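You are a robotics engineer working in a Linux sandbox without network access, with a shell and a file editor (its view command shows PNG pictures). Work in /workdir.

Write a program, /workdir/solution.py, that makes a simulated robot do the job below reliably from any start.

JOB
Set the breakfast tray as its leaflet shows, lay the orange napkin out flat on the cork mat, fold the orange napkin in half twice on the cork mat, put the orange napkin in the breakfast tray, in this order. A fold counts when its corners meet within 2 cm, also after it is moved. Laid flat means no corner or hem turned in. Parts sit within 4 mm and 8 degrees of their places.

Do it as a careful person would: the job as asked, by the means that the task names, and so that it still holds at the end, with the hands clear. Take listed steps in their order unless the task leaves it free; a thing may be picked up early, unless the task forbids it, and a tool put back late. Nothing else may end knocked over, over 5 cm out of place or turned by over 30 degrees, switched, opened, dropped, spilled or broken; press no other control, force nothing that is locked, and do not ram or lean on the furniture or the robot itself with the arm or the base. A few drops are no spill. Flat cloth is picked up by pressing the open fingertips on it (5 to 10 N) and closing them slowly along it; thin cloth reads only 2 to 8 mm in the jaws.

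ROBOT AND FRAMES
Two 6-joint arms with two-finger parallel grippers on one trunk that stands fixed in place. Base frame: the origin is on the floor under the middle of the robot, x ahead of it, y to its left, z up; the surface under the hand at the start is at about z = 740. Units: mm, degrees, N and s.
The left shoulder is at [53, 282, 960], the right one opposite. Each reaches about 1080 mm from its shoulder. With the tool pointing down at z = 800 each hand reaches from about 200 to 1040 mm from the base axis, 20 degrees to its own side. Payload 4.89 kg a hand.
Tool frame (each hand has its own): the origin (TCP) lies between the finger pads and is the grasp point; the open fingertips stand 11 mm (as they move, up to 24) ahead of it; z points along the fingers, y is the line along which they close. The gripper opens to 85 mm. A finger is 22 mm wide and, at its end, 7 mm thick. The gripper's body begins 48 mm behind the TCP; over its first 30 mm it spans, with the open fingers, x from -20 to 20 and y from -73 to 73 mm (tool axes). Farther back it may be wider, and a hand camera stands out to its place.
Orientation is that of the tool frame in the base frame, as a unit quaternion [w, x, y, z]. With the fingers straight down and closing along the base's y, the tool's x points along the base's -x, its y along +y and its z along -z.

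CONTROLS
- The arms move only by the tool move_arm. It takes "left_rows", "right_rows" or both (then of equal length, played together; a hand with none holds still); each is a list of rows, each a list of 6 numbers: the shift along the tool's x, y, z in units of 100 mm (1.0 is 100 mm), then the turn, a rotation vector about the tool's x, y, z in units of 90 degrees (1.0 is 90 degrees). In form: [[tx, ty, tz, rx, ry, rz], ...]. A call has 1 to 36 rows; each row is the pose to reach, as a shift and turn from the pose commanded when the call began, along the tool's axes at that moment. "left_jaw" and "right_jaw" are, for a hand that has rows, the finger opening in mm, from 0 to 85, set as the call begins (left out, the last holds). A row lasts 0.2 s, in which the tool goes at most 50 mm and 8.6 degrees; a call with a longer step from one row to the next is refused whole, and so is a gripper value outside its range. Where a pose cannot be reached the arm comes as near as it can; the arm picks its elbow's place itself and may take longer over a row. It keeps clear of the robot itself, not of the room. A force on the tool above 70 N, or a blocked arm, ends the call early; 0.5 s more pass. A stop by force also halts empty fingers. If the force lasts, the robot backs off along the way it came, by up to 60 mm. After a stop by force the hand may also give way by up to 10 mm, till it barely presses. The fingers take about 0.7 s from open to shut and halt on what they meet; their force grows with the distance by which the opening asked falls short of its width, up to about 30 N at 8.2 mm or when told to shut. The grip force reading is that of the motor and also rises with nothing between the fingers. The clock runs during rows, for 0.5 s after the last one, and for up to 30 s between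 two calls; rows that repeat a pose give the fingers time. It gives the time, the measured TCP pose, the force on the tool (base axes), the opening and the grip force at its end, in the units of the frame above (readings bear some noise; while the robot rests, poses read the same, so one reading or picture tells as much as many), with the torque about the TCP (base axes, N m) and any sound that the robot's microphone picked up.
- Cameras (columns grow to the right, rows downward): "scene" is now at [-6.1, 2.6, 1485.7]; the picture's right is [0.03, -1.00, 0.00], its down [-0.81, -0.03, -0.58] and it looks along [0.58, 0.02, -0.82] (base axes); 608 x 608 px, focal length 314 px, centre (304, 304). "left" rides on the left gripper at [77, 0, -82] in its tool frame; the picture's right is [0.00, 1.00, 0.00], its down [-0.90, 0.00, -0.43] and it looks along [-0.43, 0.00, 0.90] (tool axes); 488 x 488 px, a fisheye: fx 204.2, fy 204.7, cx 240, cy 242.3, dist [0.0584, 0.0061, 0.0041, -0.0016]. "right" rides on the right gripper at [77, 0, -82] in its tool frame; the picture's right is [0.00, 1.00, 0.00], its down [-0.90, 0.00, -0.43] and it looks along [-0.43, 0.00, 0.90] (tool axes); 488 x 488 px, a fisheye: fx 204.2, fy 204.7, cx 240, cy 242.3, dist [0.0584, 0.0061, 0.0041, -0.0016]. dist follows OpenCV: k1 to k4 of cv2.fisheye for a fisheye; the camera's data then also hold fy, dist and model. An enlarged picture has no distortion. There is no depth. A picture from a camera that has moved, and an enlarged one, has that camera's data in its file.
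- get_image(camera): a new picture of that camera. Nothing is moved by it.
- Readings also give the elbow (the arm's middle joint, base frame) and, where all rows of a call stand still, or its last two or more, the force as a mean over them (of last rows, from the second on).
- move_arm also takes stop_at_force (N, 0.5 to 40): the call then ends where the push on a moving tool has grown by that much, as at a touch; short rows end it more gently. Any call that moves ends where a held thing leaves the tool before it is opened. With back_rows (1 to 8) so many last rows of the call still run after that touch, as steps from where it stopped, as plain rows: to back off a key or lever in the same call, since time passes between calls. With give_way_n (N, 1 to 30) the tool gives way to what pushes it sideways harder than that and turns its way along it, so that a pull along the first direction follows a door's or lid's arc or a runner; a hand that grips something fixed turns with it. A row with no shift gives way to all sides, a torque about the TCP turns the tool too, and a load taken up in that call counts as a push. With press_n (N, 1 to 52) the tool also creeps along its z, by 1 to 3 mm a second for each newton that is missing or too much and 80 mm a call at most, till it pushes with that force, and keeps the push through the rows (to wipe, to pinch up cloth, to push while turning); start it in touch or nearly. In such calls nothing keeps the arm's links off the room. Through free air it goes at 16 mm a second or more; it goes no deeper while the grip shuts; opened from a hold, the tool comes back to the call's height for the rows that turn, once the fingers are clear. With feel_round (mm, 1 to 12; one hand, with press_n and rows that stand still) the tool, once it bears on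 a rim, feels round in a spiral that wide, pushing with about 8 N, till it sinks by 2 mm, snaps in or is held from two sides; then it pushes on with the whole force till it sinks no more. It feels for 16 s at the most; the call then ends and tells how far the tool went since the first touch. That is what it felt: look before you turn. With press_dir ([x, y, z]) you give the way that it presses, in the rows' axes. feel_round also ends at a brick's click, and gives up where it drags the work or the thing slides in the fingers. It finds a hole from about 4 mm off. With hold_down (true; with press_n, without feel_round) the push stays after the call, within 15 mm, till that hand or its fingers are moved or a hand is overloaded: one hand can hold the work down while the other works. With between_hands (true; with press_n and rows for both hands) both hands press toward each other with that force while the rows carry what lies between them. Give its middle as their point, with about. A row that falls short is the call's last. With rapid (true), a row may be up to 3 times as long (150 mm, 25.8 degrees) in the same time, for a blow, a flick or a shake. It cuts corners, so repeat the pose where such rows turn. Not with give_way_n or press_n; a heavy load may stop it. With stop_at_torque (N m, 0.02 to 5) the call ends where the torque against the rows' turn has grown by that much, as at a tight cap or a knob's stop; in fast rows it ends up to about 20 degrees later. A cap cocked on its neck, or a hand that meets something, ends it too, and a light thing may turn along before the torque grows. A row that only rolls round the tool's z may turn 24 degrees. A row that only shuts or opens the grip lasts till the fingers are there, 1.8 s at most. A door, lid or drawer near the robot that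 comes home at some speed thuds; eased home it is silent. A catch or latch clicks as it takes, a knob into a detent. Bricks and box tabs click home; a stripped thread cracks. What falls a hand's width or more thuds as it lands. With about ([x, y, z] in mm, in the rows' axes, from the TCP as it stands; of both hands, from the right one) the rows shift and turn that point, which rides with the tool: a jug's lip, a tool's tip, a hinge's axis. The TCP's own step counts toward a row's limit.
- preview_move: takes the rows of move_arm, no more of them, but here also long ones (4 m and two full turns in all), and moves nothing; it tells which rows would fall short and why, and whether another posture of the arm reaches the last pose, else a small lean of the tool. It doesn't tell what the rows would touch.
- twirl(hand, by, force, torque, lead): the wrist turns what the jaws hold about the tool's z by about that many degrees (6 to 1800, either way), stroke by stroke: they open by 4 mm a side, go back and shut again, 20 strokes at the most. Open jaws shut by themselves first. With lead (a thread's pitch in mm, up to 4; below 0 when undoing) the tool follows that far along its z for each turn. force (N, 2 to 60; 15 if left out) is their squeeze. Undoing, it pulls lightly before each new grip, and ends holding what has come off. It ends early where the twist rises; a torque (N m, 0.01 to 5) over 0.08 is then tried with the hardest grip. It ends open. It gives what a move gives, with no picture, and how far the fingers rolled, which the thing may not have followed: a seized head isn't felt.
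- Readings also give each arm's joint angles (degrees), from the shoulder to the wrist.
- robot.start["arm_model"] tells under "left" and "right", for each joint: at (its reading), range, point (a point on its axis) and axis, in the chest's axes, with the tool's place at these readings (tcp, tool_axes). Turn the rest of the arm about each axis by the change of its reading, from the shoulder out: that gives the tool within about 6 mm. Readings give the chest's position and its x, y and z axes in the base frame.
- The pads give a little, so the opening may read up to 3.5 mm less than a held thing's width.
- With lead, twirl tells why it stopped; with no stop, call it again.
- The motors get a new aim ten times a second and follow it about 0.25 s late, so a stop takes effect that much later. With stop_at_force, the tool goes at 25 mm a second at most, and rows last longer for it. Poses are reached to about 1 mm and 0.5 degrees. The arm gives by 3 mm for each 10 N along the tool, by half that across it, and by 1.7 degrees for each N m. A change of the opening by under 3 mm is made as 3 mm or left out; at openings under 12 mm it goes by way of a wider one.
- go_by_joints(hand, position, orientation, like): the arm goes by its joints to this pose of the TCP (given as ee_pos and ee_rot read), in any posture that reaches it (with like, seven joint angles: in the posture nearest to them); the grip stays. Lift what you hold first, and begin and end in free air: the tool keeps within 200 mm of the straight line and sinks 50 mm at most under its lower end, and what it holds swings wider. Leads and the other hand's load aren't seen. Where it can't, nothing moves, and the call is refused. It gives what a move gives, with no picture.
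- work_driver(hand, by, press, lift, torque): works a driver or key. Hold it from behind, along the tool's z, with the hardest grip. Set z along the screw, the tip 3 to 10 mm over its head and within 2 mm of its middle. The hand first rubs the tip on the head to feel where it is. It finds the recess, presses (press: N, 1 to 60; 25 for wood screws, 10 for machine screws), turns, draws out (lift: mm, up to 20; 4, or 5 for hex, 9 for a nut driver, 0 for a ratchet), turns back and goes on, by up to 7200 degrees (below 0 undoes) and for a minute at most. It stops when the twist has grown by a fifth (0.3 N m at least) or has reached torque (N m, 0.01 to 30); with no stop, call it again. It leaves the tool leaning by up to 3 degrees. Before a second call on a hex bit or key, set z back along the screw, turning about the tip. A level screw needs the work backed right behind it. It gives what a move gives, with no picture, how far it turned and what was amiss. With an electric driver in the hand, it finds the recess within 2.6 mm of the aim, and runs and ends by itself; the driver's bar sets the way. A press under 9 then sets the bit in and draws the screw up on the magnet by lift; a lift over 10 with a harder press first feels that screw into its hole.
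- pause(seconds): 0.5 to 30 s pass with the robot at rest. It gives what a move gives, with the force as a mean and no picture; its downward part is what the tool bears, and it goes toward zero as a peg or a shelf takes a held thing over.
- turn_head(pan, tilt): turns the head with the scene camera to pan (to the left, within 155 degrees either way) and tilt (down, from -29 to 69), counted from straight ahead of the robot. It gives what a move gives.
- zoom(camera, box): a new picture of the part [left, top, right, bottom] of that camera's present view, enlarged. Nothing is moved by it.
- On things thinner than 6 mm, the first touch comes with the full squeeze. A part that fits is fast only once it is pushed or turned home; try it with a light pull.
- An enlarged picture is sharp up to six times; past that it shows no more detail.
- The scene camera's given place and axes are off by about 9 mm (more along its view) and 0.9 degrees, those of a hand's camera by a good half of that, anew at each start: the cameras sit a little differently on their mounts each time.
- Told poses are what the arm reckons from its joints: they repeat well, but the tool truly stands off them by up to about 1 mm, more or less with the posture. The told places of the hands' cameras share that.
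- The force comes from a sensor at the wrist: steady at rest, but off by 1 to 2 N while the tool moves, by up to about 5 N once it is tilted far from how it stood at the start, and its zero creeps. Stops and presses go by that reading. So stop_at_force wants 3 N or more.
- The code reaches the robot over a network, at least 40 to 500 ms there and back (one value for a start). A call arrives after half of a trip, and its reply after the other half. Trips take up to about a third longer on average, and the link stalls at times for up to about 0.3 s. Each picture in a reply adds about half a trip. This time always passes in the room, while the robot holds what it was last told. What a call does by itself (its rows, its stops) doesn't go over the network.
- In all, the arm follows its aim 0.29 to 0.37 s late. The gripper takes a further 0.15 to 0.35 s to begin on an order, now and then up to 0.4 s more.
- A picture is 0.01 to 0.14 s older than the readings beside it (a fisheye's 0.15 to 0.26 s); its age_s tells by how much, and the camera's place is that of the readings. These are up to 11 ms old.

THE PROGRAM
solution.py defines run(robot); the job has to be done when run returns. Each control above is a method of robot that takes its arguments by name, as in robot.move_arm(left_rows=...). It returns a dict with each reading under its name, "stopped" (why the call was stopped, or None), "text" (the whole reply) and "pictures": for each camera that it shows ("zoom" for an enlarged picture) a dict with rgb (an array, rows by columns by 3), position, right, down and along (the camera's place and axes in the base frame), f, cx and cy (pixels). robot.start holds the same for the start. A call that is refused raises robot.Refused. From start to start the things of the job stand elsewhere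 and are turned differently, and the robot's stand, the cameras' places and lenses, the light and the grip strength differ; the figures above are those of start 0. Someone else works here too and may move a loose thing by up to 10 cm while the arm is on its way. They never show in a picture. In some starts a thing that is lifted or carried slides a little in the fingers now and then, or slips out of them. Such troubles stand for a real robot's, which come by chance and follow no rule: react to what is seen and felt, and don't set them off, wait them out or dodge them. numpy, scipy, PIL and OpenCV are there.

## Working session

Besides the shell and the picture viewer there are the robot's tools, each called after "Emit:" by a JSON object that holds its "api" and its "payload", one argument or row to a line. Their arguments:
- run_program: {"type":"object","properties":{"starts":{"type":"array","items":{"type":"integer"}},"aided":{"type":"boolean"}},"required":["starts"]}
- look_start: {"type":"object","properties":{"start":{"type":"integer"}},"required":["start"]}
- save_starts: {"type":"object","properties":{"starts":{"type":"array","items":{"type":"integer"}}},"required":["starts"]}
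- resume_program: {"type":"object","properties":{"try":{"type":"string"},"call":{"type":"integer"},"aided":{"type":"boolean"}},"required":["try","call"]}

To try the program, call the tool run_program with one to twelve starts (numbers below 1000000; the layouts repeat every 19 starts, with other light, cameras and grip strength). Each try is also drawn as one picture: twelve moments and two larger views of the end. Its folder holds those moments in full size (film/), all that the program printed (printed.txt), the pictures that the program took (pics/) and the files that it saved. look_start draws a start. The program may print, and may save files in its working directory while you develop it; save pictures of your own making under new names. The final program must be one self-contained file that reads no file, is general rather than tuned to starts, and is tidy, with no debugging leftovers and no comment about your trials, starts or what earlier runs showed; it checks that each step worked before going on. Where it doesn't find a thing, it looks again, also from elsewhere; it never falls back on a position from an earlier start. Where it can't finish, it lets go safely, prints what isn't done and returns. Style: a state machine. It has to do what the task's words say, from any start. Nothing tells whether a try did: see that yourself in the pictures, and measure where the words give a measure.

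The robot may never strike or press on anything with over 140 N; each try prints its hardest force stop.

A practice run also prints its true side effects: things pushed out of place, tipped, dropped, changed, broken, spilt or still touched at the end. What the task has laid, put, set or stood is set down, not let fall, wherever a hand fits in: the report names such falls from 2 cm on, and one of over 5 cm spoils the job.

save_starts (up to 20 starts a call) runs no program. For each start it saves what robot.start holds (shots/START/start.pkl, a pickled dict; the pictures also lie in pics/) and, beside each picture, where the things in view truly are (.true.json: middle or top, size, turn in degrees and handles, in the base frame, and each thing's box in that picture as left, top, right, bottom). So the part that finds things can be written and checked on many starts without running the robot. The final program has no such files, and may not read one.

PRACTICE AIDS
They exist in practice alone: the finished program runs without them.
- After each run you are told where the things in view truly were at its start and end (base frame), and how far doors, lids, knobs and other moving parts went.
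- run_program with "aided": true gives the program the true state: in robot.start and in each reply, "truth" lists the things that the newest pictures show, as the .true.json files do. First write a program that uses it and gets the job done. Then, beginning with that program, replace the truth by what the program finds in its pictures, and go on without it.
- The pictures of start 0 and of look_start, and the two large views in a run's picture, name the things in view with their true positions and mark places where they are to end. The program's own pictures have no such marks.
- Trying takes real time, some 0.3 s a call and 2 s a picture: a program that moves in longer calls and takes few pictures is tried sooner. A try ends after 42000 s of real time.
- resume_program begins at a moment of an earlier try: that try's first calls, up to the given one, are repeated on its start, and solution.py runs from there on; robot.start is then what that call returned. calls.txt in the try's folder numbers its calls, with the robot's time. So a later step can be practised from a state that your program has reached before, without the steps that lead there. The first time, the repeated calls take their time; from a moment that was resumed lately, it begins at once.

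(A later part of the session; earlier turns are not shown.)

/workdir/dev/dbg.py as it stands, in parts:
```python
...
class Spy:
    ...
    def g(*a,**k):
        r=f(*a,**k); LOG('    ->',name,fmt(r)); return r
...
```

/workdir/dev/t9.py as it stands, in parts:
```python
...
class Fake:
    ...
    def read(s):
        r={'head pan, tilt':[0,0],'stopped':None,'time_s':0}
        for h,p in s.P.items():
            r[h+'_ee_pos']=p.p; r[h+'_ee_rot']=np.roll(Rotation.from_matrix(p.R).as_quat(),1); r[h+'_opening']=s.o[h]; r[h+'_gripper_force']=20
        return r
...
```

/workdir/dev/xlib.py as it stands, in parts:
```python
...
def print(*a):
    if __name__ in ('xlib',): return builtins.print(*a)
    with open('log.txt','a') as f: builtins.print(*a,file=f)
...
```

```bash
cd /workdir && cat dev/p5_body.py; cat dev/p4_cloth.py
```

```text
# ------------------------------------------------------------------- robot

ROW_SECONDS = 0.2
ROW_TURN = 8.0
CALL_ROWS = 36
TRAVEL_SPEED = 230.0
JOINT_RANGE = vec((-165, 165), (-90, 107), (16, 152), (-60, 268), (25, 155), (-170, 170))


def shoulder(hand):
    return vec(60.0, 420.0 * SIDE[hand], 960.0)


def tip_length(opening):
    """How far the fingertips stand ahead of the TCP."""
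    return np.sqrt(57.15 ** 2 - (opening / 2 - 5.8) ** 2) - 32.8


def wrist_of(hand, pose):
    """The heading of the arm's plane, the last link's direction, and the joint where that link begins."""
    offset, knuckle, tool = 134.0, 100.0, 242.0
    wrist = pose.p - tool * pose.R[:, 2] - shoulder(hand)
    swing = bearing(wrist) + SIDE[hand] * np.degrees(np.arcsin(offset / max(norm(wrist[:2]), offset)))
    link = unit(np.cross(pose.R[:, 2], heading(swing + 90.0)))
    return swing, link, wrist - knuckle * link


def joint_angles(hand, pose):
    """The arm's angles for a pose with the elbow up, or None beyond its reach."""
    upper, fore = 425.0, 392.0
    x, z = pose.R[:, 0], pose.R[:, 2]
    swing, link, joint = wrist_of(hand, pose)
    out, hinge = heading(swing), heading(swing + 90.0)
    bend = ((joint @ out) ** 2 + joint[2] ** 2 - upper ** 2 - fore ** 2) / (2 * upper * fore)
    if abs(bend) > 1:
        return None
    elbow = np.arccos(bend)
    lift = np.arctan2(joint @ out, joint[2]) - np.arctan2(fore * np.sin(elbow), upper + fore * bend)
    pitch = lift + elbow + np.arctan2(link[2], link @ out)
    roll = SIDE[hand] * np.arctan2(np.cross(link, x) @ z, -link @ x)
    return np.r_[-SIDE[hand] * swing, np.degrees([lift, elbow, pitch, np.arccos(z @ hinge), roll])]


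def reaches(hand, pose):
    angles = joint_angles(hand, pose)
    return angles is not None and bool(np.all((angles > JOINT_RANGE[:, 0]) & (angles < JOINT_RANGE[:, 1])))


def clear_of_trunk(hand, pose):
    """Whether the wrist keeps off the robot's chest and shoulders, and its first joint off the waist."""
    wrist = level(pose.p - 242.0 * pose.R[:, 2])
    ahead, _, higher = np.maximum(shoulder(hand) + wrist_of(hand, pose)[2] - vec(161, 0, 800), 0)
    return (wrist[0] > 197 and all(norm(wrist - vec(53, 282 * side, 0)) > 225 for side in SIDE.values())
            and np.hypot(ahead, higher) > 66)


def within_reach(hand, pose):
    """The pose, shifted toward a comfortable distance from the shoulder as far as needed."""
    easy = at_height(shoulder(hand) + 550 * unit(level(pose.p - shoulder(hand))), pose.p[2])
    shifted = (Pose(pose.p + share * (easy - pose.p), pose.R) for share in np.linspace(0, 1, 60))
    return next((option for option in shifted if reaches(hand, option)), pose)


def strain(hand, tip):
    """How far a place for the fingertips lies outside the hand's easy reach."""
    arm = tip + 250 * UP - shoulder(hand)
    return max(0.0, norm(arm) - 860, 340 - norm(level(arm)))


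def leaning(hand, hold, opening=0.0, level_tips=False):
    """The most upright pose that brings the fingertips to `hold`."""
    outward = bearing(hold.tip - shoulder(hand))
    yaw = np.clip(hold.yaw, *(outward + 10 * SIDE[hand] + vec(-158, 158)))
    if level_tips:
        outward += wrap(yaw - outward, 180.0)
    wanted = spin(heading(yaw), hold.slant) @ tool_down(yaw)
    leans = range(0, 76, 2) if norm(level(hold.tip - shoulder(hand))) > 550 else sorted(range(-34, 76, 2), key=abs)
    turns = (spin(heading(outward - 90), lean) @ wanted for lean in leans)
    poses = [Pose(hold.tip - tip_length(opening) * R[:, 2], R) for R in turns]
    return next((pose for pose in poses if reaches(hand, pose)), None) or within_reach(hand, poses[21])


def above(pose, height):
    return Pose(pose.p + height * UP, pose.R)


def between(a, b, share):
    turn = Rotation.from_matrix(a.R.T @ b.R).as_rotvec()
    return Pose(a.p + share * (b.p - a.p), a.R @ Rotation.from_rotvec(share * turn).as_matrix())


def turn_between(a, b):
    return np.degrees(Rotation.from_matrix(a.R.T @ b.R).magnitude())


def yaw_of(pose):
    return bearing(pose.R[:, 1]) - 90.0


class Body:
    """The robot's arms and cameras, in base-frame poses."""

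    def __init__(self, robot):
        self.robot, self.readings = robot, robot.start
        self.errors = {camera: np.zeros(6) for camera in ("scene", *SIDE)}
        self.full_views, self.casts = {}, {}

    def pose(self, hand):
        w, x, y, z = self.readings[hand + "_ee_rot"]
        return Pose(vec(*self.readings[hand + "_ee_pos"]), Rotation.from_quat([x, y, z, w]).as_matrix())

    def opening(self, hand):
        return self.readings[hand + "_opening"]

    def force(self, hand):
        return vec(*self.readings[hand + "_ft_force"])

    def felt_slip(self):
        return "left the tool" in (self.readings["stopped"] or "")

    def fingertips(self, hand):
        pose = self.pose(hand)
        return pose.p + tip_length(self.opening(hand)) * pose.R[:, 2]

    def shifted(self, hand, shift):
        pose = self.pose(hand)
        return Pose(pose.p + shift, pose.R)

    def raised(self, hand, z):
        return within_reach(hand, self.shifted(hand, max(z - self.pose(hand).p[2], 0) * UP))

    def _call(self, rows, jaws, **options):
        for hand in rows:
            options[hand + "_rows"] = np.asarray(rows[hand]).tolist()
            if jaws is not None:
                options[hand + "_jaw"] = float(jaws)
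        self.readings = self.robot.move_arm(**options)
        return self.readings["stopped"] is None

    def nudge(self, shifts, rows=1, jaws=None, **options):
        """Shifts hands by {hand: vector} from where they were last told to be."""
        ends = {hand: np.r_[shift @ self.pose(hand).R / 100, 0, 0, 0] for hand, shift in shifts.items()}
        return self._call({hand: np.linspace(0, end, rows + 1)[1:] for hand, end in ends.items()}, jaws, **options)

    def stay(self, hands, rows=1, jaws=None, **options):
        return self.nudge(dict.fromkeys(hands, np.zeros(3)), rows, jaws, **options)

    def move(self, paths, speed=TRAVEL_SPEED, jaws=None, settle=0, **options):
        """Takes hands through {hand: [poses]} in step with each other; tells whether they arrived."""
        steps = [{hand: self.pose(hand) for hand in paths}]
        for k in range(max(map(len, paths.values()))):
            legs = {hand: (steps[-1][hand], path[min(k, len(path) - 1)]) for hand, path in paths.items()}
            count = max(max(norm(b.p - a.p) / (speed * ROW_SECONDS), turn_between(a, b) / ROW_TURN)
                        for a, b in legs.values())
            steps += [{hand: between(*leg, share) for hand, leg in legs.items()}
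                      for share in np.linspace(0, 1, int(count) + 2)[1:]]
        steps = steps[1:] + steps[-1:] * settle
        while steps:
            rows = {hand: self._rows(hand, [step[hand] for step in steps[:CALL_ROWS]]) for hand in paths}
            count = min(map(len, rows.values()))
            if not self._call({hand: rows[hand][:count] for hand in paths}, jaws, **options):
                return False
            if any(norm(self.pose(hand).p - aim.p) > 12 for hand, aim in steps[count - 1].items()):
                return False
            steps, jaws = steps[count - 1:] if count < len(steps) else [], None
        return True

    def _rows(self, hand, poses):
        """The poses as rows, up to where their turn nears half a revolution."""
        now = self.pose(hand)
        rows = (np.r_[(pose.p - now.p) @ now.R / 100, Rotation.from_matrix(now.R.T @ pose.R).as_rotvec() * 2 / np.pi]
                for pose in poses)
        return list(itertools.takewhile(lambda row: norm(row[3:]) < 1.9, rows))

    def route(self, hand, goal, height):
        """A way to `goal` that stays above `height` and turns the wrist through its middle."""
        start = self.raised(hand, height)
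        over = within_reach(hand, Pose(at_height(goal.p, max(height, goal.p[2])), goal.R))
        middle = (start.p + over.p) / 2
        outward = bearing(middle - shoulder(hand)) + 12 * SIDE[hand]
        yaws = [wrap(yaw_of(pose) - outward) for pose in (start, over)]
        halfway = (Pose(middle, tool_down(outward + np.mean(yaws))) if abs(yaws[0] - yaws[1]) > 150
                   else between(start, over, 0.5))
        return [start, within_reach(hand, halfway), over, goal]

    def travel(self, goals, height, **options):
        return self.move({hand: self.route(hand, goal, height) for hand, goal in goals.items()}, **options)

    def _view(self, camera, picture):
        return View({**picture, "rgb": picture["rgb"] / self.casts[camera]}, self.errors[camera])

    def look(self, camera):
        picture = self.robot.get_image(camera=camera)["pictures"][camera]
        self.full_views[camera] = picture, self.pose(camera) if camera in SIDE else None
        self.casts[camera] = colour_cast(cv2.blur(picture["rgb"], (3, 3)), (0.3, 0.22, 0.22))
        return self._view(camera, picture)

    def zoom(self, camera, points):
        """An enlarged view that frames the points."""
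        if camera not in self.full_views:
            self.look(camera)
        picture, then = self.full_views[camera]
        if then is not None:
            now = self.pose(camera)
            points = then.p + (points - now.p) @ now.R @ then.R.T
        box = View(picture, self.errors[camera]).zoom_box(points)
        return self._view(camera, self.robot.zoom(camera=camera, box=box)["pictures"]["zoom"])


def camera_over(hand, point, yaw):
    """The pose, at the point's height, that puts the hand's camera straight above the point."""
    return within_reach(hand, Pose(point + 77.0 * heading(yaw), tool_down(yaw)))



# ------------------------------------------------------------------ napkin

NAPKIN_SIDE = 292.0

# inward: the bearing that halves the corner's angle; index: its place on the outline.
Corner = namedtuple("Corner", "tip inward angle index", defaults=(180.0, 0))


class Cloth:
    """The napkin's outline on the mat's level, as points 1 mm apart that run anticlockwise."""

    def __init__(self, outline, view=None):
        self.view = view
        closed = np.vstack([outline, outline[:1]])
        if cv2.contourArea(np.float32(outline[:, :2]), oriented=True) < 0:
            closed = closed[::-1]
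        along = np.r_[0, np.cumsum(norm(np.diff(closed, axis=0)))]
        self.outline = np.column_stack([np.interp(np.arange(along[-1]), along, c) for c in closed.T])
        flat = np.float32(self.outline[:, :2])
        moments = cv2.moments(flat)
        self.area = moments["m00"]
        self.centre = vec(moments["m10"] / self.area, moments["m01"] / self.area, outline[0, 2])

    def stretch(self, index, first, last):
        return self.outline[(index + np.linspace(first, last, abs(last - first) + 1).astype(int)) % len(self.outline)]

    def bends(self, span=24):
        """The inner angle at each point of the outline."""
        before, after = (np.roll(self.outline, k, axis=0) - self.outline for k in (span, -span))
        return (bearing(before) - bearing(after)) % 360

    def corner(self, index):
        tip = self.outline[index]
        sides = [unit(self.stretch(index, 22 * k, 40 * k).mean(0) - self.stretch(index, 4 * k, 22 * k).mean(0))
                 for k in (-1, 1)]
        inward = unit(np.cross(UP, sides[1] - sides[0]))
        near = self.stretch(index, -10, 10)
        tip = tip + inward * ((near - tip) @ inward).min()
        return Corner(tip, bearing(inward), abs(wrap(bearing(sides[0]) - bearing(sides[1]))), index)

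    def corners(self, widest=125):
        bends = self.bends()
        sharpest = np.min([np.roll(bends, k) for k in range(-18, 19)], axis=0)
        return [self.corner(index) for index in np.flatnonzero((bends == sharpest) & (bends < widest))]

    def farthest_corner(self, direction):
        """The corner that stands out most that way; sharp ones count as farther."""
        return self.corner(int(np.argmax(self.outline @ direction - 0.4 * np.maximum(self.bends(), 95))))

    def along_from(self, corner, distance):
        """The point of the outline that far on from a corner."""
        index = (corner.index + int(distance)) % len(self.outline)
        first, *_, last = near = self.stretch(index, -25, 25)
        return Corner(near[10:-10].mean(0), bearing(last - first) + 90, self.bends(32)[index], index)

    def sides_by_hem(self, facing, depth):
        """Both sides' points at a depth from a whole, straight hem that faces roughly that way; or None."""
        turns = facing + np.arange(-60, 61)
        reach = heading(turns) @ self.outline.T
        depths = reach.max(1, keepdims=True) - reach
        best = np.argmax(np.maximum(14 - depths, 0).sum(1))
        hem = depths[best][depths[best] < 14]
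        near = depths[best] - np.median(hem) < depth
        ends = [self.along_from(self.corner(index), 0) for index in np.flatnonzero(near != np.roll(near, 1))]
        if len(hem) < 0.65 * NAPKIN_SIDE or len(ends) != 2:
            return None
        square = all(abs(wrap(end.inward - turns[best] - 90, 180.0)) < 22 for end in ends)
        return ends if square and -32 < norm(ends[0].tip - ends[1].tip) - NAPKIN_SIDE < 22 else None

    def frame(self):
        """The corners, in turn, where the straight parts of a four-sided outline would meet."""
        yaw = cv2.minAreaRect(np.float32(self.outline[:, :2]))[2]
        marks = sorted(int(np.argmax(self.outline @ heading(yaw + turn))) for turn in (45, 135, 225, 315))
        lines = []
        for mark, length in zip(marks, np.diff(marks, append=marks[0] + len(self.outline))):
            side = self.stretch(mark, int(0.12 * length), int(0.88 * length) + 2)
            dx, dy, x, y = cv2.fitLine(np.float32(side[:, :2]), cv2.DIST_L1, 0, 0.01, 0.01).ravel()
            lines.append(vec(-dy, dx, dy * x - dx * y))
        crossings = np.cross(np.roll(lines, 1, axis=0), lines)
        return np.array([at_height(p / (p[2] or 1e-9), self.centre[2]) for p in crossings])

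    def gap_to(self, point):
        return norm(self.outline - point).min()

    def is_blunt(self, corner):
        """Whether a corner is cut off by a fold, rather than pointed."""
        outward = unit(corner - self.centre)
        reach = self.outline @ outward
        return np.ptp(self.outline[reach > reach.max() - 6] @ np.cross(UP, outward)) > 29

    def ridges(self):
        """The area of the shadow lines that flaps and rumples draw well inside the outline."""
        plan = Plan(self.centre, 170)
        shade = np.log(self.view.sample(Colours(self.view.rgb).light, plan.points) + 10)
        steep = np.hypot(*np.gradient(cv2.GaussianBlur(shade, (0, 0), 1.0)))
        inside = cv2.fillPoly(np.zeros(shade.shape, np.uint8), [np.int32((self.outline - plan.origin)[:, :2])], 1)
        steep = steep[cv2.erode(inside, disc(20)) > 0]
        return np.sum(steep > max(0.03, 3.5 * np.median(steep)))

    def measures(self, short, long, bluntness):
        """Whether the outline is a rectangle with sides in these ranges and no corner cut off by more."""
        frame = self.frame()
        lengths = np.sort(norm(frame - np.roll(frame, 1, axis=0)))
        return (short[0] < lengths[0] and lengths[1] < short[1] and long[0] < lengths[2] and lengths[3] < long[1]
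                and abs(norm(frame[0] - frame[2]) - norm(frame[1] - frame[3])) < 20
                and max(map(self.gap_to, frame)) < bluntness
                and self.area > 0.96 * cv2.contourArea(np.float32(frame[:, :2])))

    def is_neat(self, short, long, bluntness):
        return self.measures(short, long, bluntness) and self.ridges() < 700

    def edge_near(self, point, inward):
        """The point, shifted along the bearing `inward` onto the outline."""
        nearby = self.outline[np.argsort(norm(self.outline - point))[:40]].mean(0)
        return Corner(point + (nearby - point) @ heading(inward) * heading(inward), inward)

    def middles(self):
        """The middles of the four sides, in turn."""
        tips = [self.outline[np.argmax(self.outline @ (corner - self.centre))] for corner in self.frame()]
        return [self.edge_near((first + last) / 2, bearing(last - first) + 90)
                for first, last in zip(tips, np.roll(tips, -1, axis=0))]

    def side_facing(self, direction):
        return max(self.middles(), key=lambda middle: middle.tip @ direction)

    def corner_facing(self, direction):
        return max(self.frame(), key=lambda corner: corner @ direction)


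def find_cloth(view, around, half):
    """The largest orange patch within `half` of a place, or None."""
    plan = Plan(around, half, half / 500)
    mask = view.sample(255 * Colours(view.rgb).mask(-5, 24.5, 0.28), plan.points) > 127
    mask = cv2.morphologyEx(np.uint8(mask), cv2.MORPH_CLOSE, disc(2))
    found = outlines(cv2.morphologyEx(mask, cv2.MORPH_OPEN, disc(2)))
    if not found or cv2.contourArea(found[0]) * plan.step ** 2 < 400:
        return None
    return Cloth(plan.point(found[0][::4, 0]), view)
```

```bash
cd /workdir && grep -A16 "STATE sweep_end" runs/078_start238/log.txt | cut -c1-220 | head -90; cat dev/e15.py; cat dev/dbg.py
```

```text
STATE sweep_end
VARIANT (30.0, 11.0, 4.0)
  [317 634.1s r1561] move_arm r_rows=13 r_jaw=30.0 l_rows=13 l_jaw=30.0 | l [324.8, 132.4, 811.4] o30.4 g0.0 F[0.0, 0.3, 0.2] | r [448.6, -604.8, 1119.8] o30.4 g0.0 F[-0.1, 0.1, -0.1]
  [318 635.3s r1562] move_arm l_rows=2 | l [325.4, 133.2, 772.1] o30.4 g0.0 F[-0.1, 0.2, 0.4]
  [319 636.7s r1566] move_arm press_n=7.0 l_rows=3 | l [325.8, 133.0, 767.4] o30.7 g1.7 F[-2.3, -0.1, 4.6]
  [320 638.1s r1572] move_arm press_n=7.0 l_rows=3 l_jaw=20.0 | l [330.1, 132.9, 767.7] o20.0 g0.7 F[-3.2, -0.4, 5.4]
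     nap [[321, 196, 748], [317, 196, 748], [609, 198, 744], [608, 199, 752]] 0.5 753.0
  [321 639.4s r1578] move_arm press_n=7.0 l_rows=3 l_jaw=10.0 | l [336.0, 133.4, 768.7] o8.3 g6.9 F[-5.3, 0.1, 13.9]
     nap [[317, 184, 749], [324, 195, 745], [609, 198, 744], [608, 199, 752]] 0.49 758.0
  [322 641.4s r1587] move_arm l_rows=3 l_jaw=0.0 | l [339.8, 133.6, 769.2] o1.3 g21.2 F[-1.8, 0.9, 0.7]
     nap [[323, 182, 755], [324, 196, 747], [609, 198, 744], [607, 199, 752]] 0.48 762.0
  [323 643.0s r1594] move_arm l_rows=4 | l [340.8, 133.8, 780.3] o1.3 g21.6 F[-0.7, 0.0, -0.5]
     nap [[323, 182, 749], [324, 197, 747], [609, 198, 744], [607, 199, 752]] 0.48 767.0
STATE fold_twice
  [324 647.8s r1611] move_arm l_rows=20 | l [591.1, 138.2, 778.3] o1.3 g21.1 F[-0.5, 0.0, 0.3]
     nap [[555, 186, 748], [438, 227, 744], [609, 198, 744], [608, 199, 752]] 0.31 784.0
  [325 649.2s r1615] move_arm l_rows=1 l_jaw=20.0 | l [591.0, 138.3, 778.3] o20.3 g0.1 F[-0.4, -0.1, 0.3]
--
STATE sweep_end
VARIANT (42.0, 16.5, 1.5)
  [427 888.1s r2449] move_arm r_rows=13 r_jaw=42.0 l_rows=13 l_jaw=42.0 | l [330.2, 133.9, 809.8] o42.1 g0.0 F[-0.2, 0.2, 0.0] | r [448.8, -605.5, 1119.8] o41.6 g0.0 F[-0.8, 0.5, 0.1]
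  [428 889.2s r2451] move_arm l_rows=2 | l [329.9, 132.9, 770.6] o42.1 g0.0 F[0.0, 0.2, 0.2]
  [429 890.6s r2455] move_arm press_n=7.0 l_rows=3 | l [330.1, 132.7, 765.7] o42.1 g0.6 F[-1.1, 0.8, 4.9]
  [430 892.0s r2461] move_arm press_n=7.0 l_rows=3 l_jaw=28.0 | l [337.2, 132.4, 767.2] o28.9 g1.1 F[-2.9, 0.8, 8.5]
     nap [[315, 186, 746], [317, 190, 751], [609, 201, 745], [609, 199, 744]] 0.5 758.0
  [431 893.4s r2468] move_arm press_n=7.0 l_rows=3 l_jaw=14.0 | l [344.3, 132.4, 768.2] o11.7 g0.4 F[-2.3, 1.0, 11.0]
     nap [[323, 171, 758], [332, 180, 769], [608, 201, 745], [609, 199, 744]] 0.49 772.0
  [432 894.7s r2474] move_arm l_rows=3 l_jaw=0.0 | l [350.8, 132.8, 769.2] o2.3 g7.9 F[-1.4, 1.2, 0.7]
     nap [[345, 173, 762], [344, 187, 763], [608, 201, 745], [609, 199, 744]] 0.47 773.0
  [433 895.4s r2478] move_arm l_rows=4 | l [352.0, 132.5, 768.6] o2.3 g8.3 F[0.4, 0.4, 0.3]
     TEXT stops so far: 1, the hardest at 87 N
     TEXT stopped in row 1 (left hand): the force on the tool passed its limit at 87 N (the readings are from after the stop); the commanded pose is now the measured one
     nap [[347, 172, 762], [346, 186, 764], [608, 201, 745], [609, 199, 744]] 0.47 772.0
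STATE fold_twice
  [434 899.6s r2498] move_arm l_rows=17 | l [577.2, 137.3, 779.7] o2.3 g7.7 F[-0.3, 0.6, 0.0]
--
STATE sweep_end
VARIANT (36.0, 14.0, 4.0)
  [554 1187.7s r3221] move_arm r_rows=13 r_jaw=36.0 l_rows=13 l_jaw=36.0 | l [327.7, 136.1, 811.7] o36.4 g0.1 F[-0.3, 0.6, -0.4] | r [448.4, -604.3, 1119.5] o35.9 g0.0 F[-0.7, 0.4, 0.3]
     TEXT stops so far: 1, the hardest at 87 N
  [555 1188.9s r3223] move_arm l_rows=2 | l [328.4, 133.8, 771.1] o36.4 g0.1 F[-0.3, 0.1, 0.0]
     TEXT stops so far: 1, the hardest at 87 N
  [556 1190.2s r3226] move_arm press_n=7.0 l_rows=3 | l [328.6, 134.2, 767.1] o36.4 g0.3 F[-0.5, 1.6, 7.9]
     TEXT stops so far: 1, the hardest at 87 N
  [557 1191.7s r3233] move_arm press_n=7.0 l_rows=3 l_jaw=24.0 | l [333.6, 133.5, 767.5] o24.4 g1.3 F[-4.4, 1.0, 8.0]
     TEXT stops so far: 1, the hardest at 87 N
     nap [[607, 198, 746], [323, 197, 755], [319, 198, 744], [611, 196, 744]] 0.5 755.0
  [558 1193.7s r3241] move_arm press_n=7.0 l_rows=3 l_jaw=12.0 | l [340.7, 134.6, 769.6] o11.2 g0.1 F[0.8, -0.6, 1.3]
     TEXT stops so far: 1, the hardest at 87 N
     nap [[607, 198, 746], [332, 183, 776], [317, 188, 748], [612, 196, 744]] 0.49 776.0
  [559 1195.7s r3251] move_arm l_rows=3 l_jaw=0.0 | l [347.7, 134.1, 770.2] o2.9 g27.7 F[-0.7, 0.2, 12.7]
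     TEXT stops so far: 1, the hardest at 87 N
     nap [[607, 198, 746], [343, 180, 782], [322, 189, 756], [612, 196, 744]] 0.48 782.0
--
STATE sweep_end
VARIANT (30.0, 11.0, 4.0)
  [818 1815.8s r4838] move_arm r_rows=13 r_jaw=30.0 l_rows=13 l_jaw=30.0 | l [323.4, 136.6, 812.3] o30.4 g0.0 F[-0.7, -0.1, -0.1] | r [448.1, -604.9, 1119.6] o29.6 g0.0 F[-0.7, 0.6, -0.1]
     TEXT stops so far: 5, the hardest at 94 N
  [819 1816.9s r4839] move_arm l_rows=2 | l [324.5, 136.3, 771.5] o30.4 g0.1 F[-0.5, 0.1, -0.2]
     TEXT stops so far: 5, the hardest at 94 N
  [820 1818.3s r4841] move_arm press_n=7.0 l_rows=3 | l [325.4, 136.0, 767.4] o30.7 g0.3 F[-0.8, 0.6, 5.4]
     TEXT stops so far: 5, the hardest at 94 N
  [821 1819.7s r4844] move_arm press_n=7.0 l_rows=3 l_jaw=20.0 | l [329.7, 135.7, 767.6] o20.0 g1.2 F[-4.3, 0.2, 6.7]
     TEXT stops so far: 5, the hardest at 94 N
     nap [[319, 198, 745], [608, 194, 744], [609, 198, 749], [322, 199, 756]] 0.51 756.0
  [822 1821.1s r4849] move_arm press_n=7.0 l_rows=3 l_jaw=10.0 | l [335.1, 135.2, 768.9] o7.3 g5.0 F[-4.7, 0.2, 11.7]
     TEXT stops so far: 5, the hardest at 94 N
     nap [[322, 196, 744], [608, 194, 744], [609, 198, 749], [331, 199, 755]] 0.5 759.0
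  [823 1823.5s r4857] move_arm l_rows=3 l_jaw=0.0 | l [340.4, 135.3, 768.6] o0.0 g15.9 F[-1.0, 0.0, 7.0]
     TEXT stops so far: 5, the hardest at 94 N
     TEXT stopped in row 3 (left hand): the held thing left the tool; the commanded pose is now the measured one
DATA=[]
def peeks(job,tag):
    b=job.body; tr=b.robot.thing('orange napkin')
    if not job.cloth or not tr: return
    tip=job.cloth.corner_facing(-job.closed_side); out=bearing(tip-job.cloth.centre); views={}
    for name,turn,dist in (('top',0,0),('in',180,190),('l',90,190),('r',-90,190),('out',0,190))[:1 if tag=='served' else 5]:
        eye=at_height(tip+dist*heading(out+turn),825 if tag!='served' else 860); h=job.best_hand(eye,tip)
        yaw=bearing(eye-shoulder(h)); yaw=turned_to(yaw,out+turn) if dist else yaw
        job.approach({h:camera_over(h,eye,yaw)},85); v=b.zoom(h,circle(tip+5*UP,42)); v.rgb=np.uint8(np.clip(v.rgb,0,255)); v.picture=None; views[name]=v.__dict__
    tr=b.robot.thing('orange napkin')
    DATA.append(dict(tag=tag,tip=tip,out=out,frame=job.cloth.frame(),views=views,truth=tr['own_corners'],variant=TWO_LAYERS[:]))
    pickle.dump(DATA,open('corner.pkl','wb')); C=np.array(tr['own_corners']); LOG('PEEK',tag,'gap %.0f'%norm(C[:,None]-C).max(),TWO_LAYERS[:])
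_pt=NapkinServing.press_top_corner
def press_top_corner(job):
    peeks(job,'folded'); r=_pt(job); peeks(job,'pressed'); return r
NapkinServing.press_top_corner=press_top_corner
_ic=NapkinSpreading.inspect_corners
def inspect_corners(job):
    r=_ic(job)
    if r.__name__=='fold_once' and not job.attempts['forced'] and job.mat.place[0]>500:
        job.attempts['forced']=1; job.hook=job.mat.point(146,146 if int(job.mat.place[0]*1000)%2 else -146,MAT_Z); return job.turn_round
    return r
NapkinSpreading.inspect_corners=inspect_corners
_sw=NapkinServing.sweep_end
def sweep_end(job):
    global TWO_LAYERS
    job.attempts['sw']+=1
    TWO_LAYERS=(Pinch(42.0,16.5,1.5),Pinch(36.0,14.0,4.0),Pinch(30.0,11.0,4.0))[(int(job.mat.place[0]*1000)+job.attempts['sw'])%3]; LOG('VARIANT',TWO_LAYERS[:])
    return _sw(job)
NapkinServing.sweep_end=sweep_end
def run(robot):
    spy=Spy(robot); job=NapkinServing(Body(spy)); s=job.find_mat; n=0
    while time.time()-T0<80*60:
        s=drive(job,s,real=80*60)
        s=drive(job,s,until=('take_heap','take_edge','take_next_edge','take_sides','turn_over','turn_round'),real=95*60)
        if s is not None: break
        peeks(job,'served'); n+=1
        if time.time()-T0>60*60: break
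        job.attempts.clear(); job.attempts['forced']=1; job.attempts['sw']=n; job.spreadings=0; s=job.inspect_napkin
    LOG('END',job.steps_done); print('steps',job.steps_done,'served',n); job.stand_clear()

# ---- dev logging
import time, pickle, traceback
np.set_printoptions(precision=1, suppress=True, linewidth=200)
T0=time.time()
def LOG(*a):
    with open('log.txt','a') as f: print(*a,file=f)
class Spy:
    def __init__(s,r):
        s._r=r; s.start=r.start; s.Refused=r.Refused; s.n=0; s.truth=r.start.get('truth'); s.t=0; s.npic=0
        if 'left_ee_pos' not in s.start: s.start=s.pause(seconds=0.5)
    def thing(s,n,key='centre'): return next((t for t in s.truth or [] if t['name']==n and key in t),None)
    def __getattr__(s,name):
        def call(**k):
            r=getattr(s._r,name)(**k); s.n+=1; s.t=r.get('time_s',s.t)
            if r.get('truth'): s.truth=r['truth']
            m=f"  [{s.n} {s.t}s r{time.time()-T0:.0f}] {name} "+' '.join(f"{a.replace('left','l').replace('right','r')}={len(v) if a.endswith('rows') else (round(v,1) if isinstance(v,float) else v)}" for a,v in k.items() if a!='box')
            for h in SIDE:
                if h+'_rows' in k and h+'_ee_pos' in r: m+=f" | {h[0]} {r[h+'_ee_pos']} o{r[h+'_opening']} g{r[h+'_gripper_force']} F{r[h+'_ft_force']}"
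            if r['pictures']: s.npic+=1; m+=f' PIC{s.npic}'
            for l in r['text'].split('\n'):
                if not l.startswith(('time_s','left_','right_','chest','head','left joints','right joints','taken')) and 'has an f' not in l and l.strip(): m+='\n     TEXT '+l[:200]
            t=s.thing('orange napkin')
            if t and t.get('own_corners')!=s.__dict__.get('last'):
                s.last=t.get('own_corners'); m+=f"\n     nap {[[int(v) for v in c] for c in t['own_corners']]} {t.get('lies_open')} {t.get('top_z')}"
            LOG(m); return r
        return call
def traced(name,fmt=str):
    f=globals()[name]
    def g(*a,**k):
        r=f(*a,**k); LOG('    ->',name,fmt(r)); return r
    globals()[name]=g
traced('find_things',lambda r:[(t.kind,np.round(t.foot,1).tolist()) for t in r]); traced('triangulate'); traced('paleness')
traced('refine_slab',lambda r:(np.round(r[0].place,2).tolist(),round(r[1],2)))
def _cal(r):
    pickle.dump((r[0],r[1].place,r[2].place),open('cal.pkl','wb')); return ({k:np.round(v,3).tolist() for k,v in r[0].items()},np.round(r[1].place,2).tolist(),np.round(r[2].place,2).tolist(),round(r[3],2))
traced('calibrate',_cal)
def drive(job,state,until=(),limit=1e9,real=1e9):
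    try:
        while state is not None and state.__name__ not in until and job.body.robot.t<limit and time.time()-T0<real:
            LOG('STATE',state.__name__); STATE[0]=state.__name__; n=state.__name__; state=state()
            if n.startswith(('fold_','check_s','inspect_n','press_top')) and job.cloth:
                report(job,n)
                if not n.startswith('ins'):
                    h=min(SIDE,key=lambda h:job.body.pose(h).p[2])
                    for p in ([np.array(job.body.robot.thing('orange napkin')['own_corners'][0])] if n!='fold_once' and job.body.robot.truth else []):
                        v=job.body.zoom(h,circle(p,60)); NPIC[0]+=1; cv2.imwrite('c%02dz.jpg'%NPIC[0],np.uint8(np.clip(v.rgb[...,::-1],0,255)))
    except Exception:
        LOG(traceback.format_exc()); print(traceback.format_exc()[-200:])
    return state

NPIC=[0]; STATE=['']
_fc=find_cloth
def find_cloth(view,around,half):
    cl=_fc(view,around,half); im=np.uint8(np.clip(view.rgb,0,255)); NPIC[0]+=1
    if cl:
        for c in cl.corners():
            a,b=np.int32(view.project(np.array([c.tip,c.tip-12*heading(c.inward)])))
            cv2.line(im,a,b,(0,255,0),2); cv2.putText(im,'%d'%c.angle,b,0,.6,(255,255,255),2)
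        LOG('    -> cloth',NPIC[0],'area %.3f'%(cl.area/NAPKIN_SIDE**2),[(np.round(c.tip[:2]).tolist(),int(c.angle)) for c in cl.corners()] if half>100 else '')
    cv2.putText(im,STATE[0],(5,480),0,.8,(255,255,0),2)
    cv2.imwrite('c%02d%s.jpg'%(NPIC[0],'w' if half>100 else 'h'),im[...,::-1]); return cl

def snap(job,p,r=60):
    v=job.body.zoom('scene',circle(p,r)); NPIC[0]+=1; cv2.imwrite('c%02ds.jpg'%NPIC[0],np.uint8(np.clip(v.rgb[...,::-1],0,255)))
def report(job,what):
    t=job.body.robot.thing('orange napkin'); cl=job.cloth; f=cl.frame()
    m=f"RESULT {what} sides {norm(f-np.roll(f,1,0))} gaps {np.array([cl.gap_to(p) for p in f])}"
    if t:
        C=np.array(t['own_corners']); m+=f" | open {t['lies_open']} top {t['top_z']} z {C[:,2]} d01,12,23,30,02,13 {np.array([norm(C[a]-C[b]) for a,b in ((0,1),(1,2),(2,3),(3,0),(0,2),(1,3))])}"
    LOG(m)
_tt=ClothHandling.tauten
def _tauten(job):
    g=_tt(job); LOG('    -> TAUT gain %.0f span %.0f'%(g,norm(job.holds['left'].tip-job.holds['right'].tip)),job.body.readings['left_ft_force'],job.body.readings['right_ft_force']); return g
ClothHandling.tauten=_tauten
_cg=NapkinSpreading.inspect_corners
def inspect_corners(job):
    r=_cg(job); LOG('GAPS FR FL NL NR',[round(g) for g in np.roll(job.gaps,-1)],''.join('B' if job.cloth.is_blunt(job.cloth.corner_facing(heading(job.mat.yaw+a))) else '-' for a in (-45,45,135,-135))); return r
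NapkinSpreading.inspect_corners=inspect_corners
_fh=NapkinServing.fold_once
def fold_once(job):
    job.expected=job.plan_strip(); LOG('TURN',min((0,90,-90),key=job.fold_cost),[round(job.fold_cost(t),1) for t in (0,90,-90)]); return _fh(job)
NapkinServing.fold_once=fold_once
```

```bash
cd /workdir && cat > dev/t45.py <<'E'
import re,glob,sys
for f in sorted(glob.glob('runs/*/log.txt')):
    L=open(f).read().split('\n')
    for i,l in enumerate(L):
        if l=='STATE sweep_end':
            var='';rd=[];stop='';res='';nxt=''
            j=i+1
            while j<len(L) and not L[j].startswith('STATE'):
                if L[j].startswith('VARIANT'): var=L[j][8:]
                m=re.search(r'o([\d.]+) g([\d.]+) F\[([^\]]*)\]',L[j])
                if m: rd.append((m.group(1),m.group(2),m.group(3).split(', ')[2]))
                if 'stopped in' in L[j]: stop+=L[j].split('):')[1][:50]
                j+=1
            if j<len(L) and 'fold_twice' in L[j]:
                j+=1
                while j<len(L) and not L[j].startswith('STATE'):
                    if L[j].startswith('RESULT'): res=L[j].split('d01,12,23,30,02,13')[-1]
                    if 'stopped in' in L[j]: stop+=' /'+L[j].split('):')[1][:40]
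                    j+=1
            print(f.split('/')[1][:13],var.replace('.0',''),' '.join('%s/%s/%s'%r for r in rd[-3:]),res.replace('  ',' '),L[j][6:16] if j<len(L) else '',stop.replace('the force on the tool passed its limit at','F').replace('the held thing left the tool','LEFT')[:40])
E
python3 dev/t45.py
```

```text
045_start48  32.3/2.1/9.8 13.7/0.3/7.7 4.0/7.3/47.9  [21.3 27.4 16.1 13.5 16.4 11.4] check_tray 
047_start67  11.6/0.3/8.2 3.2/5.6/41.3 3.2/5.3/-2.0  [ 4.9 11.4 21.5 21.2 14.8 22.7] check_tray 
047_start67  12.8/0.1/6.5 3.2/32.9/1.9 3.2/33.4/-1.1  [ 9. 10.4 9.4 13.5 16.5 6.4] check_tray 
053_start86  12.4/0.6/7.8 3.7/40.2/6.8 3.7/39.6/0.0  [ 5.5 6.4 12.9 7.3 8.1 10.2] check_tray 
058_start124  13.5/1.3/8.6 2.4/32.9/3.2 2.4/32.9/-0.4  [ 1.7 15.6 8.3 13. 14.7 14.5] check_tray 
072_start1017  13.5/2.6/7.4 2.7/43.1/2.2 2.7/42.5/-0.1  [ 8.1 22.2 16.2 27.7 24.7 28.3] press_top_ 
072_start1017  14.1/1.6/7.9 2.4/43.4/-10.0 2.4/42.9/0.1  [45.8 10.3 40.5 46.2 41.7 33.1] inspect_na 
072_start143  12.2/0.0/6.9 3.6/25.1/3.7 3.6/25.1/-0.6  [ 2.2 20.2 5.1 17.5 20.1 17.1] press_top_ 
073_start162  12.0/0.7/15.7 2.0/40.6/22.0 2.0/40.8/-0.4  [ 6.8 36.4 51.1 44.8 34. 39.1] press_top_ 
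078_start219 (36, 14, 4) 9.9/0.1/1.9 3.6/20.8/0.7 3.6/20.4/0.5  [ 5.2 16.4 9.9 4.9 13.3 7.7] press_top_ 
078_start219 (30, 11, 4) 8.4/0.2/1.2 2.0/10.9/3.1 2.0/11.1/0.3  [ 8.1 10.3 182.4 182.1 17.5 182. ] inspect_na 
078_start219 (42, 16.5, 1.5) 10.8/0.5/9.1 2.4/7.9/2.2 2.4/8.2/-0.2  [15.6 16.3 13.7 31.6 31.2 19.9] inspect_na 
078_start238 (30, 11, 4) 8.3/6.9/13.9 1.3/21.2/0.7 1.3/21.6/-0.5  [130.5 180.3  8.1 52.8 54.1 179.4] inspect_na 
078_start238 (42, 16.5, 1.5) 11.7/0.4/11.0 2.3/7.9/0.7 2.3/8.3/0.3  [15. 35.1 2.2 41.4 41.7 35.4] inspect_na  F 87 N (t
078_start238 (36, 14, 4) 11.2/0.1/1.3 2.9/27.7/12.7 2.1/27.8/-0.6  [ 24.7 164.9 170.9  5.7 165.5 27.6] inspect_na 
078_start238 (30, 11, 4) 7.3/5.0/11.7 0.0/15.9/7.0 0.0/15.6/-0.7  check_stri  LEFT; the commanded pose 
078_start257 (42, 16.5, 1.5) 12.5/0.8/9.4 4.3/7.0/1.9 4.3/6.7/-0.6  [ 1.4 21.7 6.2 21.7 20.5 23. ] press_top_ 
078_start276 (30, 11, 4) 8.8/2.0/4.9 0.0/4.0/1.7 0.0/3.2/-0.9  check_stri  LEFT; the commanded pose 
078_start276 (42, 16.5, 1.5) 12.9/0.2/8.9 2.4/6.8/-0.3 2.4/5.5/-1.4  [ 24.7  6.7 200.2 187.2 26.9 194.1] inspect_na  F 99 N (t
078_start295 (30, 11, 4) 13.3/0.0/-0.2 0.4/0.1/0.4 0.4/0.0/-0.8  check_stri  LEFT; the commanded pose 
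078_start295 (42, 16.5, 1.5) 14.0/1.0/7.7 4.7/7.3/11.6 4.7/6.3/-0.6  [ 4.6 11. 12.7 2.2 12.3 6. ] press_top_ 
078_start295 (42, 16.5, 1.5) 14.4/0.8/9.7 2.3/27.3/0.9 2.3/26.6/0.1  [68.2 36.5 10.8 54.2 46.9 32.2] inspect_na 
```

```bash
cd /workdir && cat dev/t44.py; python3 dev/t44.py 2>&1 | cut -c1-200 | tail -50
```

```text
exec(open('/workdir/dev/t42.py').read().split("if __name__")[0])
import re
R=load(); rows=[]
for s in sorted({r['start'] for r in R}):
    P=[r for r in R if r['start']==s and r['tag']=='pressed']; S=[r for r in R if r['start']==s and r['tag']=='served']
    L=open('/workdir/runs/078_start%s/log.txt'%s).read().split('STATE ')
    V=[x for x in L if x.startswith('serve\n')]
    for p,q,v in zip(P,S,V):
        o=np.argsort(p['loc'][:,2]); d=(q['loc']-p['loc'])[o]; lag=d[2:].mean(0)-d[:2].mean(0)
        rd=re.findall(r'\| r \[(.*?)\] o(\S+) g(\S+)',v); k=[i for i,x in enumerate(rd) if float(x[1])<10]
        print(s,'lag',lag[:2].round(),'ztop %d'%p['loc'][o[-1],2],'read',[(rd[i][1],rd[i][2]) for i in k[1:3]],'z',[rd[i][0].split(',')[2] for i in k[:1]],'turn %.0f'%wrap(q['out']-p['out']),'sides',norm(p['frame']-np.roll(p['frame'],1,0)).round())
209 lag [-3. -9.] ztop 4 read [('1.9', '3.3'), ('2.4', '3.3')] z [' 768.5'] turn 68 sides [152. 159. 150. 150.]
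209 lag [-4. -4.] ztop 6 read [('1.9', '26.6'), ('1.6', '26.8')] z [' 768.3'] turn 66 sides [151. 157. 151. 150.]
209 lag [-2.  3.] ztop 4 read [('2.9', '27.1'), ('2.9', '26.4')] z [' 768.6'] turn 82 sides [155. 154. 154. 153.]
211 lag [ 2. -0.] ztop 3 read [('3.4', '8.0'), ('3.4', '8.4')] z [' 768.4'] turn 80 sides [153. 157. 155. 151.]
211 lag [-5.  2.] ztop 10 read [('4.6', '4.9'), ('4.6', '4.9')] z [' 768.6'] turn 87 sides [155. 154. 154. 156.]
212 lag [ 3. -2.] ztop 5 read [('4.4', '7.2'), ('4.4', '6.7')] z [' 769.3'] turn 88 sides [156. 155. 155. 152.]
218 lag [-7.  0.] ztop 2 read [('3.7', '12.2'), ('3.7', '12.0')] z [' 768.9'] turn 90 sides [155. 154. 154. 152.]
218 lag [-2. -2.] ztop 3 read [('2.1', '5.9'), ('2.1', '5.4')] z [' 769.0'] turn 70 sides [154. 156. 151. 152.]
218 lag [-10. -13.] ztop 11 read [('1.6', '41.6'), ('1.2', '41.6')] z [' 769.0'] turn 68 sides [147. 153. 154. 154.]
219 lag [-1. -9.] ztop 5 read [('3.6', '5.8'), ('3.6', '5.8')] z [' 768.8'] turn 45 sides [155. 157. 157. 152.]
220 lag [-3.  1.] ztop 3 read [('3.3', '11.8'), ('2.9', '12.0')] z [' 769.3'] turn 73 sides [154. 158. 155. 151.]
220 lag [-4. -0.] ztop 3 read [('2.9', '7.0'), ('3.3', '8.3')] z [' 769.5'] turn 79 sides [157. 156. 153. 152.]
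220 lag [-2.  1.] ztop 6 read [('4.0', '9.2'), ('3.5', '8.7')] z [' 769.6'] turn 84 sides [153. 154. 153. 152.]
223 lag [-16.  -6.] ztop 5 read [('4.0', '10.6'), ('4.0', '9.8')] z [' 769.2'] turn 85 sides [158. 157. 152. 153.]
223 lag [-3.  2.] ztop 4 read [('4.4', '8.1'), ('4.4', '8.3')] z [' 768.9'] turn 86 sides [156. 157. 156. 151.]
223 lag [-9. -0.] ztop 4 read [('4.0', '9.2'), ('4.0', '8.7')] z [' 769.2'] turn 84 sides [160. 158. 155. 154.]
224 lag [-4.  1.] ztop 9 read [('3.7', '3.4'), ('3.7', '3.3')] z [' 769.2'] turn 73 sides [154. 154. 149. 157.]
224 lag [-4.  3.] ztop 3 read [('2.8', '22.4'), ('2.8', '23.2')] z [' 769.1'] turn 85 sides [152. 155. 154. 155.]
224 lag [-4. -1.] ztop 9 read [('3.9', '4.8'), ('3.9', '5.7')] z [' 769.1'] turn 83 sides [153. 155. 154. 152.]
257 lag [ -2. -13.] ztop 17 read [('1.7', '37.8'), ('1.7', '38.0')] z [' 768.9'] turn 48 sides [148. 155. 152. 153.]
295 lag [-3. -1.] ztop 11 read [('3.9', '9.6'), ('3.5', '9.6')] z [' 768.5'] turn 53 sides [155. 158. 152. 152.]
```

```bash
cd /workdir && cat dev/t42.py dev/t43.py; grep -n "class Plan" -A28 dev/p2_see.py dev/p1_base.py | head -60; grep -n "class Colours" -A25 dev/p2_see.py
```

```text
exec(open('/workdir/dev/tl.py').read())
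def load():
    R=[]
    for d in sorted(glob.glob('/workdir/runs/078_*')):
        if not os.path.exists(d+'/corner.pkl'): continue
        for r in pickle.load(open(d+'/corner.pkl','rb')):
            r['start']=d[-3:]; C=np.array(r['truth'])+vec(.0,.0,.0); r['gap']=norm(C[:,None]-C).max()
            Q=np.array([heading(r['out']-45),heading(r['out']+45),UP]); r['loc']=(C-r['tip'])@Q.T; r['Q']=Q
            for k,v in r['views'].items():
                w=View.__new__(View); w.__dict__=v; r['views'][k]=w
            R.append(r)
    return R
if __name__=='__main__':
    R=load(); ims=[]
    for r in R:
        if r['tag']!='folded': print(r['start'],r['tag'][0],'%2.0f'%r['gap'],' '.join('(%d %d %d)'%tuple(p) for p in r['loc'][np.argsort(r['loc'][:,2])]),end='\n' if r['tag']=='served' else ' | ')
    for r in [r for r in R if r['tag']=='pressed' and r['gap']>13.5][:7]:
        for k,v in r['views'].items():
            im=np.uint8(np.clip(v.rgb*1.2,0,255)).copy()
            for p in v.project(np.array(r['truth'])): cv2.circle(im,np.int32(p),5,(0,255,255),2)
            cv2.putText(im,'%s %s %.0f'%(r['start'],k,r['gap']),(5,40),0,1.3,(255,255,0),2); ims.append(im)
    grid(ims,5,size=230)
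exec(open('/workdir/dev/t42.py').read().split("if __name__")[0])
R=load(); ims=[]
def rect(r,v):
    a=np.arange(-44,12.1,.25); A,B=np.meshgrid(a,a); P=at_height(r['tip'],(748 if r['tag']=='served' else 745))+A[...,None]*r['Q'][0]+B[...,None]*r['Q'][1]
    return v.sample(np.float32(v.rgb),P)
for r in sorted([r for r in R if r['tag']=='served'],key=lambda r:-r['gap'])[:16]:
    im=rect(r,r['views']['top']); sh=np.log(im.mean(-1)+10); g=np.hypot(*np.gradient(cv2.GaussianBlur(sh,(0,0),2.5)))*4
    im=np.uint8(np.clip(im*1.2,0,255)); g=np.uint8(np.clip(g*3000,0,255))[...,None].repeat(3,2)
    for p in r['loc']: cv2.circle(g,np.int32((p[:2]+44)*4),3,(255,0,0),1)
    cv2.putText(im,'%s %.0f'%(r['start'],r['gap']),(5,20),0,.7,(255,255,0),1); ims+=[im,g]
grid(ims,8,size=180)
dev/p1_base.py:170:class Plan:
dev/p1_base.py-171-    """A square grid on a level plane, to look at a picture from straight above."""
dev/p1_base.py-172-
dev/p1_base.py-173-    def __init__(self, centre, half, step=1.0):
dev/p1_base.py-174-        self.origin, self.step = centre - vec(half, half, 0), step
dev/p1_base.py-175-        cells = np.arange(int(2 * half / step) + 1)
dev/p1_base.py-176-        self.points = self.point(np.stack(np.meshgrid(cells, cells), -1))
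dev/p1_base.py-177-
dev/p1_base.py-178-    def point(self, cells):
dev/p1_base.py-179-        return self.origin + self.step * (np.asarray(cells, float) @ np.eye(2, 3))
dev/p1_base.py-180-
dev/p1_base.py-181-
14:class Colours:
15-    """A picture's colours, with the cast of its grey surfaces taken out."""
16-
17-    def __init__(self, rgb):
18-        image = cv2.GaussianBlur(np.float32(rgb), (0, 0), 0.8)
19-        image /= colour_cast(image, (0.22,))
20-        self.hue, self.saturation, self.value = cv2.split(cv2.cvtColor(image, cv2.COLOR_RGB2HSV))
21-        self.image, self.light, self.warmth = image, image.mean(-1), image[..., 0] - image[..., 2]
22-
23-    def mask(self, low_hue, high_hue, saturation):
24-        in_range = (self.hue - low_hue) % 360 < high_hue - low_hue
25-        return np.uint8(in_range & (self.saturation > saturation) & (self.value > 25))
26-
27-
28-def disc(radius):
29-    return cv2.getStructuringElement(cv2.MORPH_ELLIPSE, (2 * int(radius) + 1,) * 2)
30-
31-
32-def outlines(mask):
33-    found, _ = cv2.findContours(mask, cv2.RETR_EXTERNAL, cv2.CHAIN_APPROX_NONE)
34-    return sorted(found, key=cv2.contourArea, reverse=True)
35-
36-
37-def match_edges(view, image, vertices, reach, spacing=3.0):
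38-    """Finds where `image` falls off within `reach` of a convex body's outline, its shaded foot left out.
39-
```

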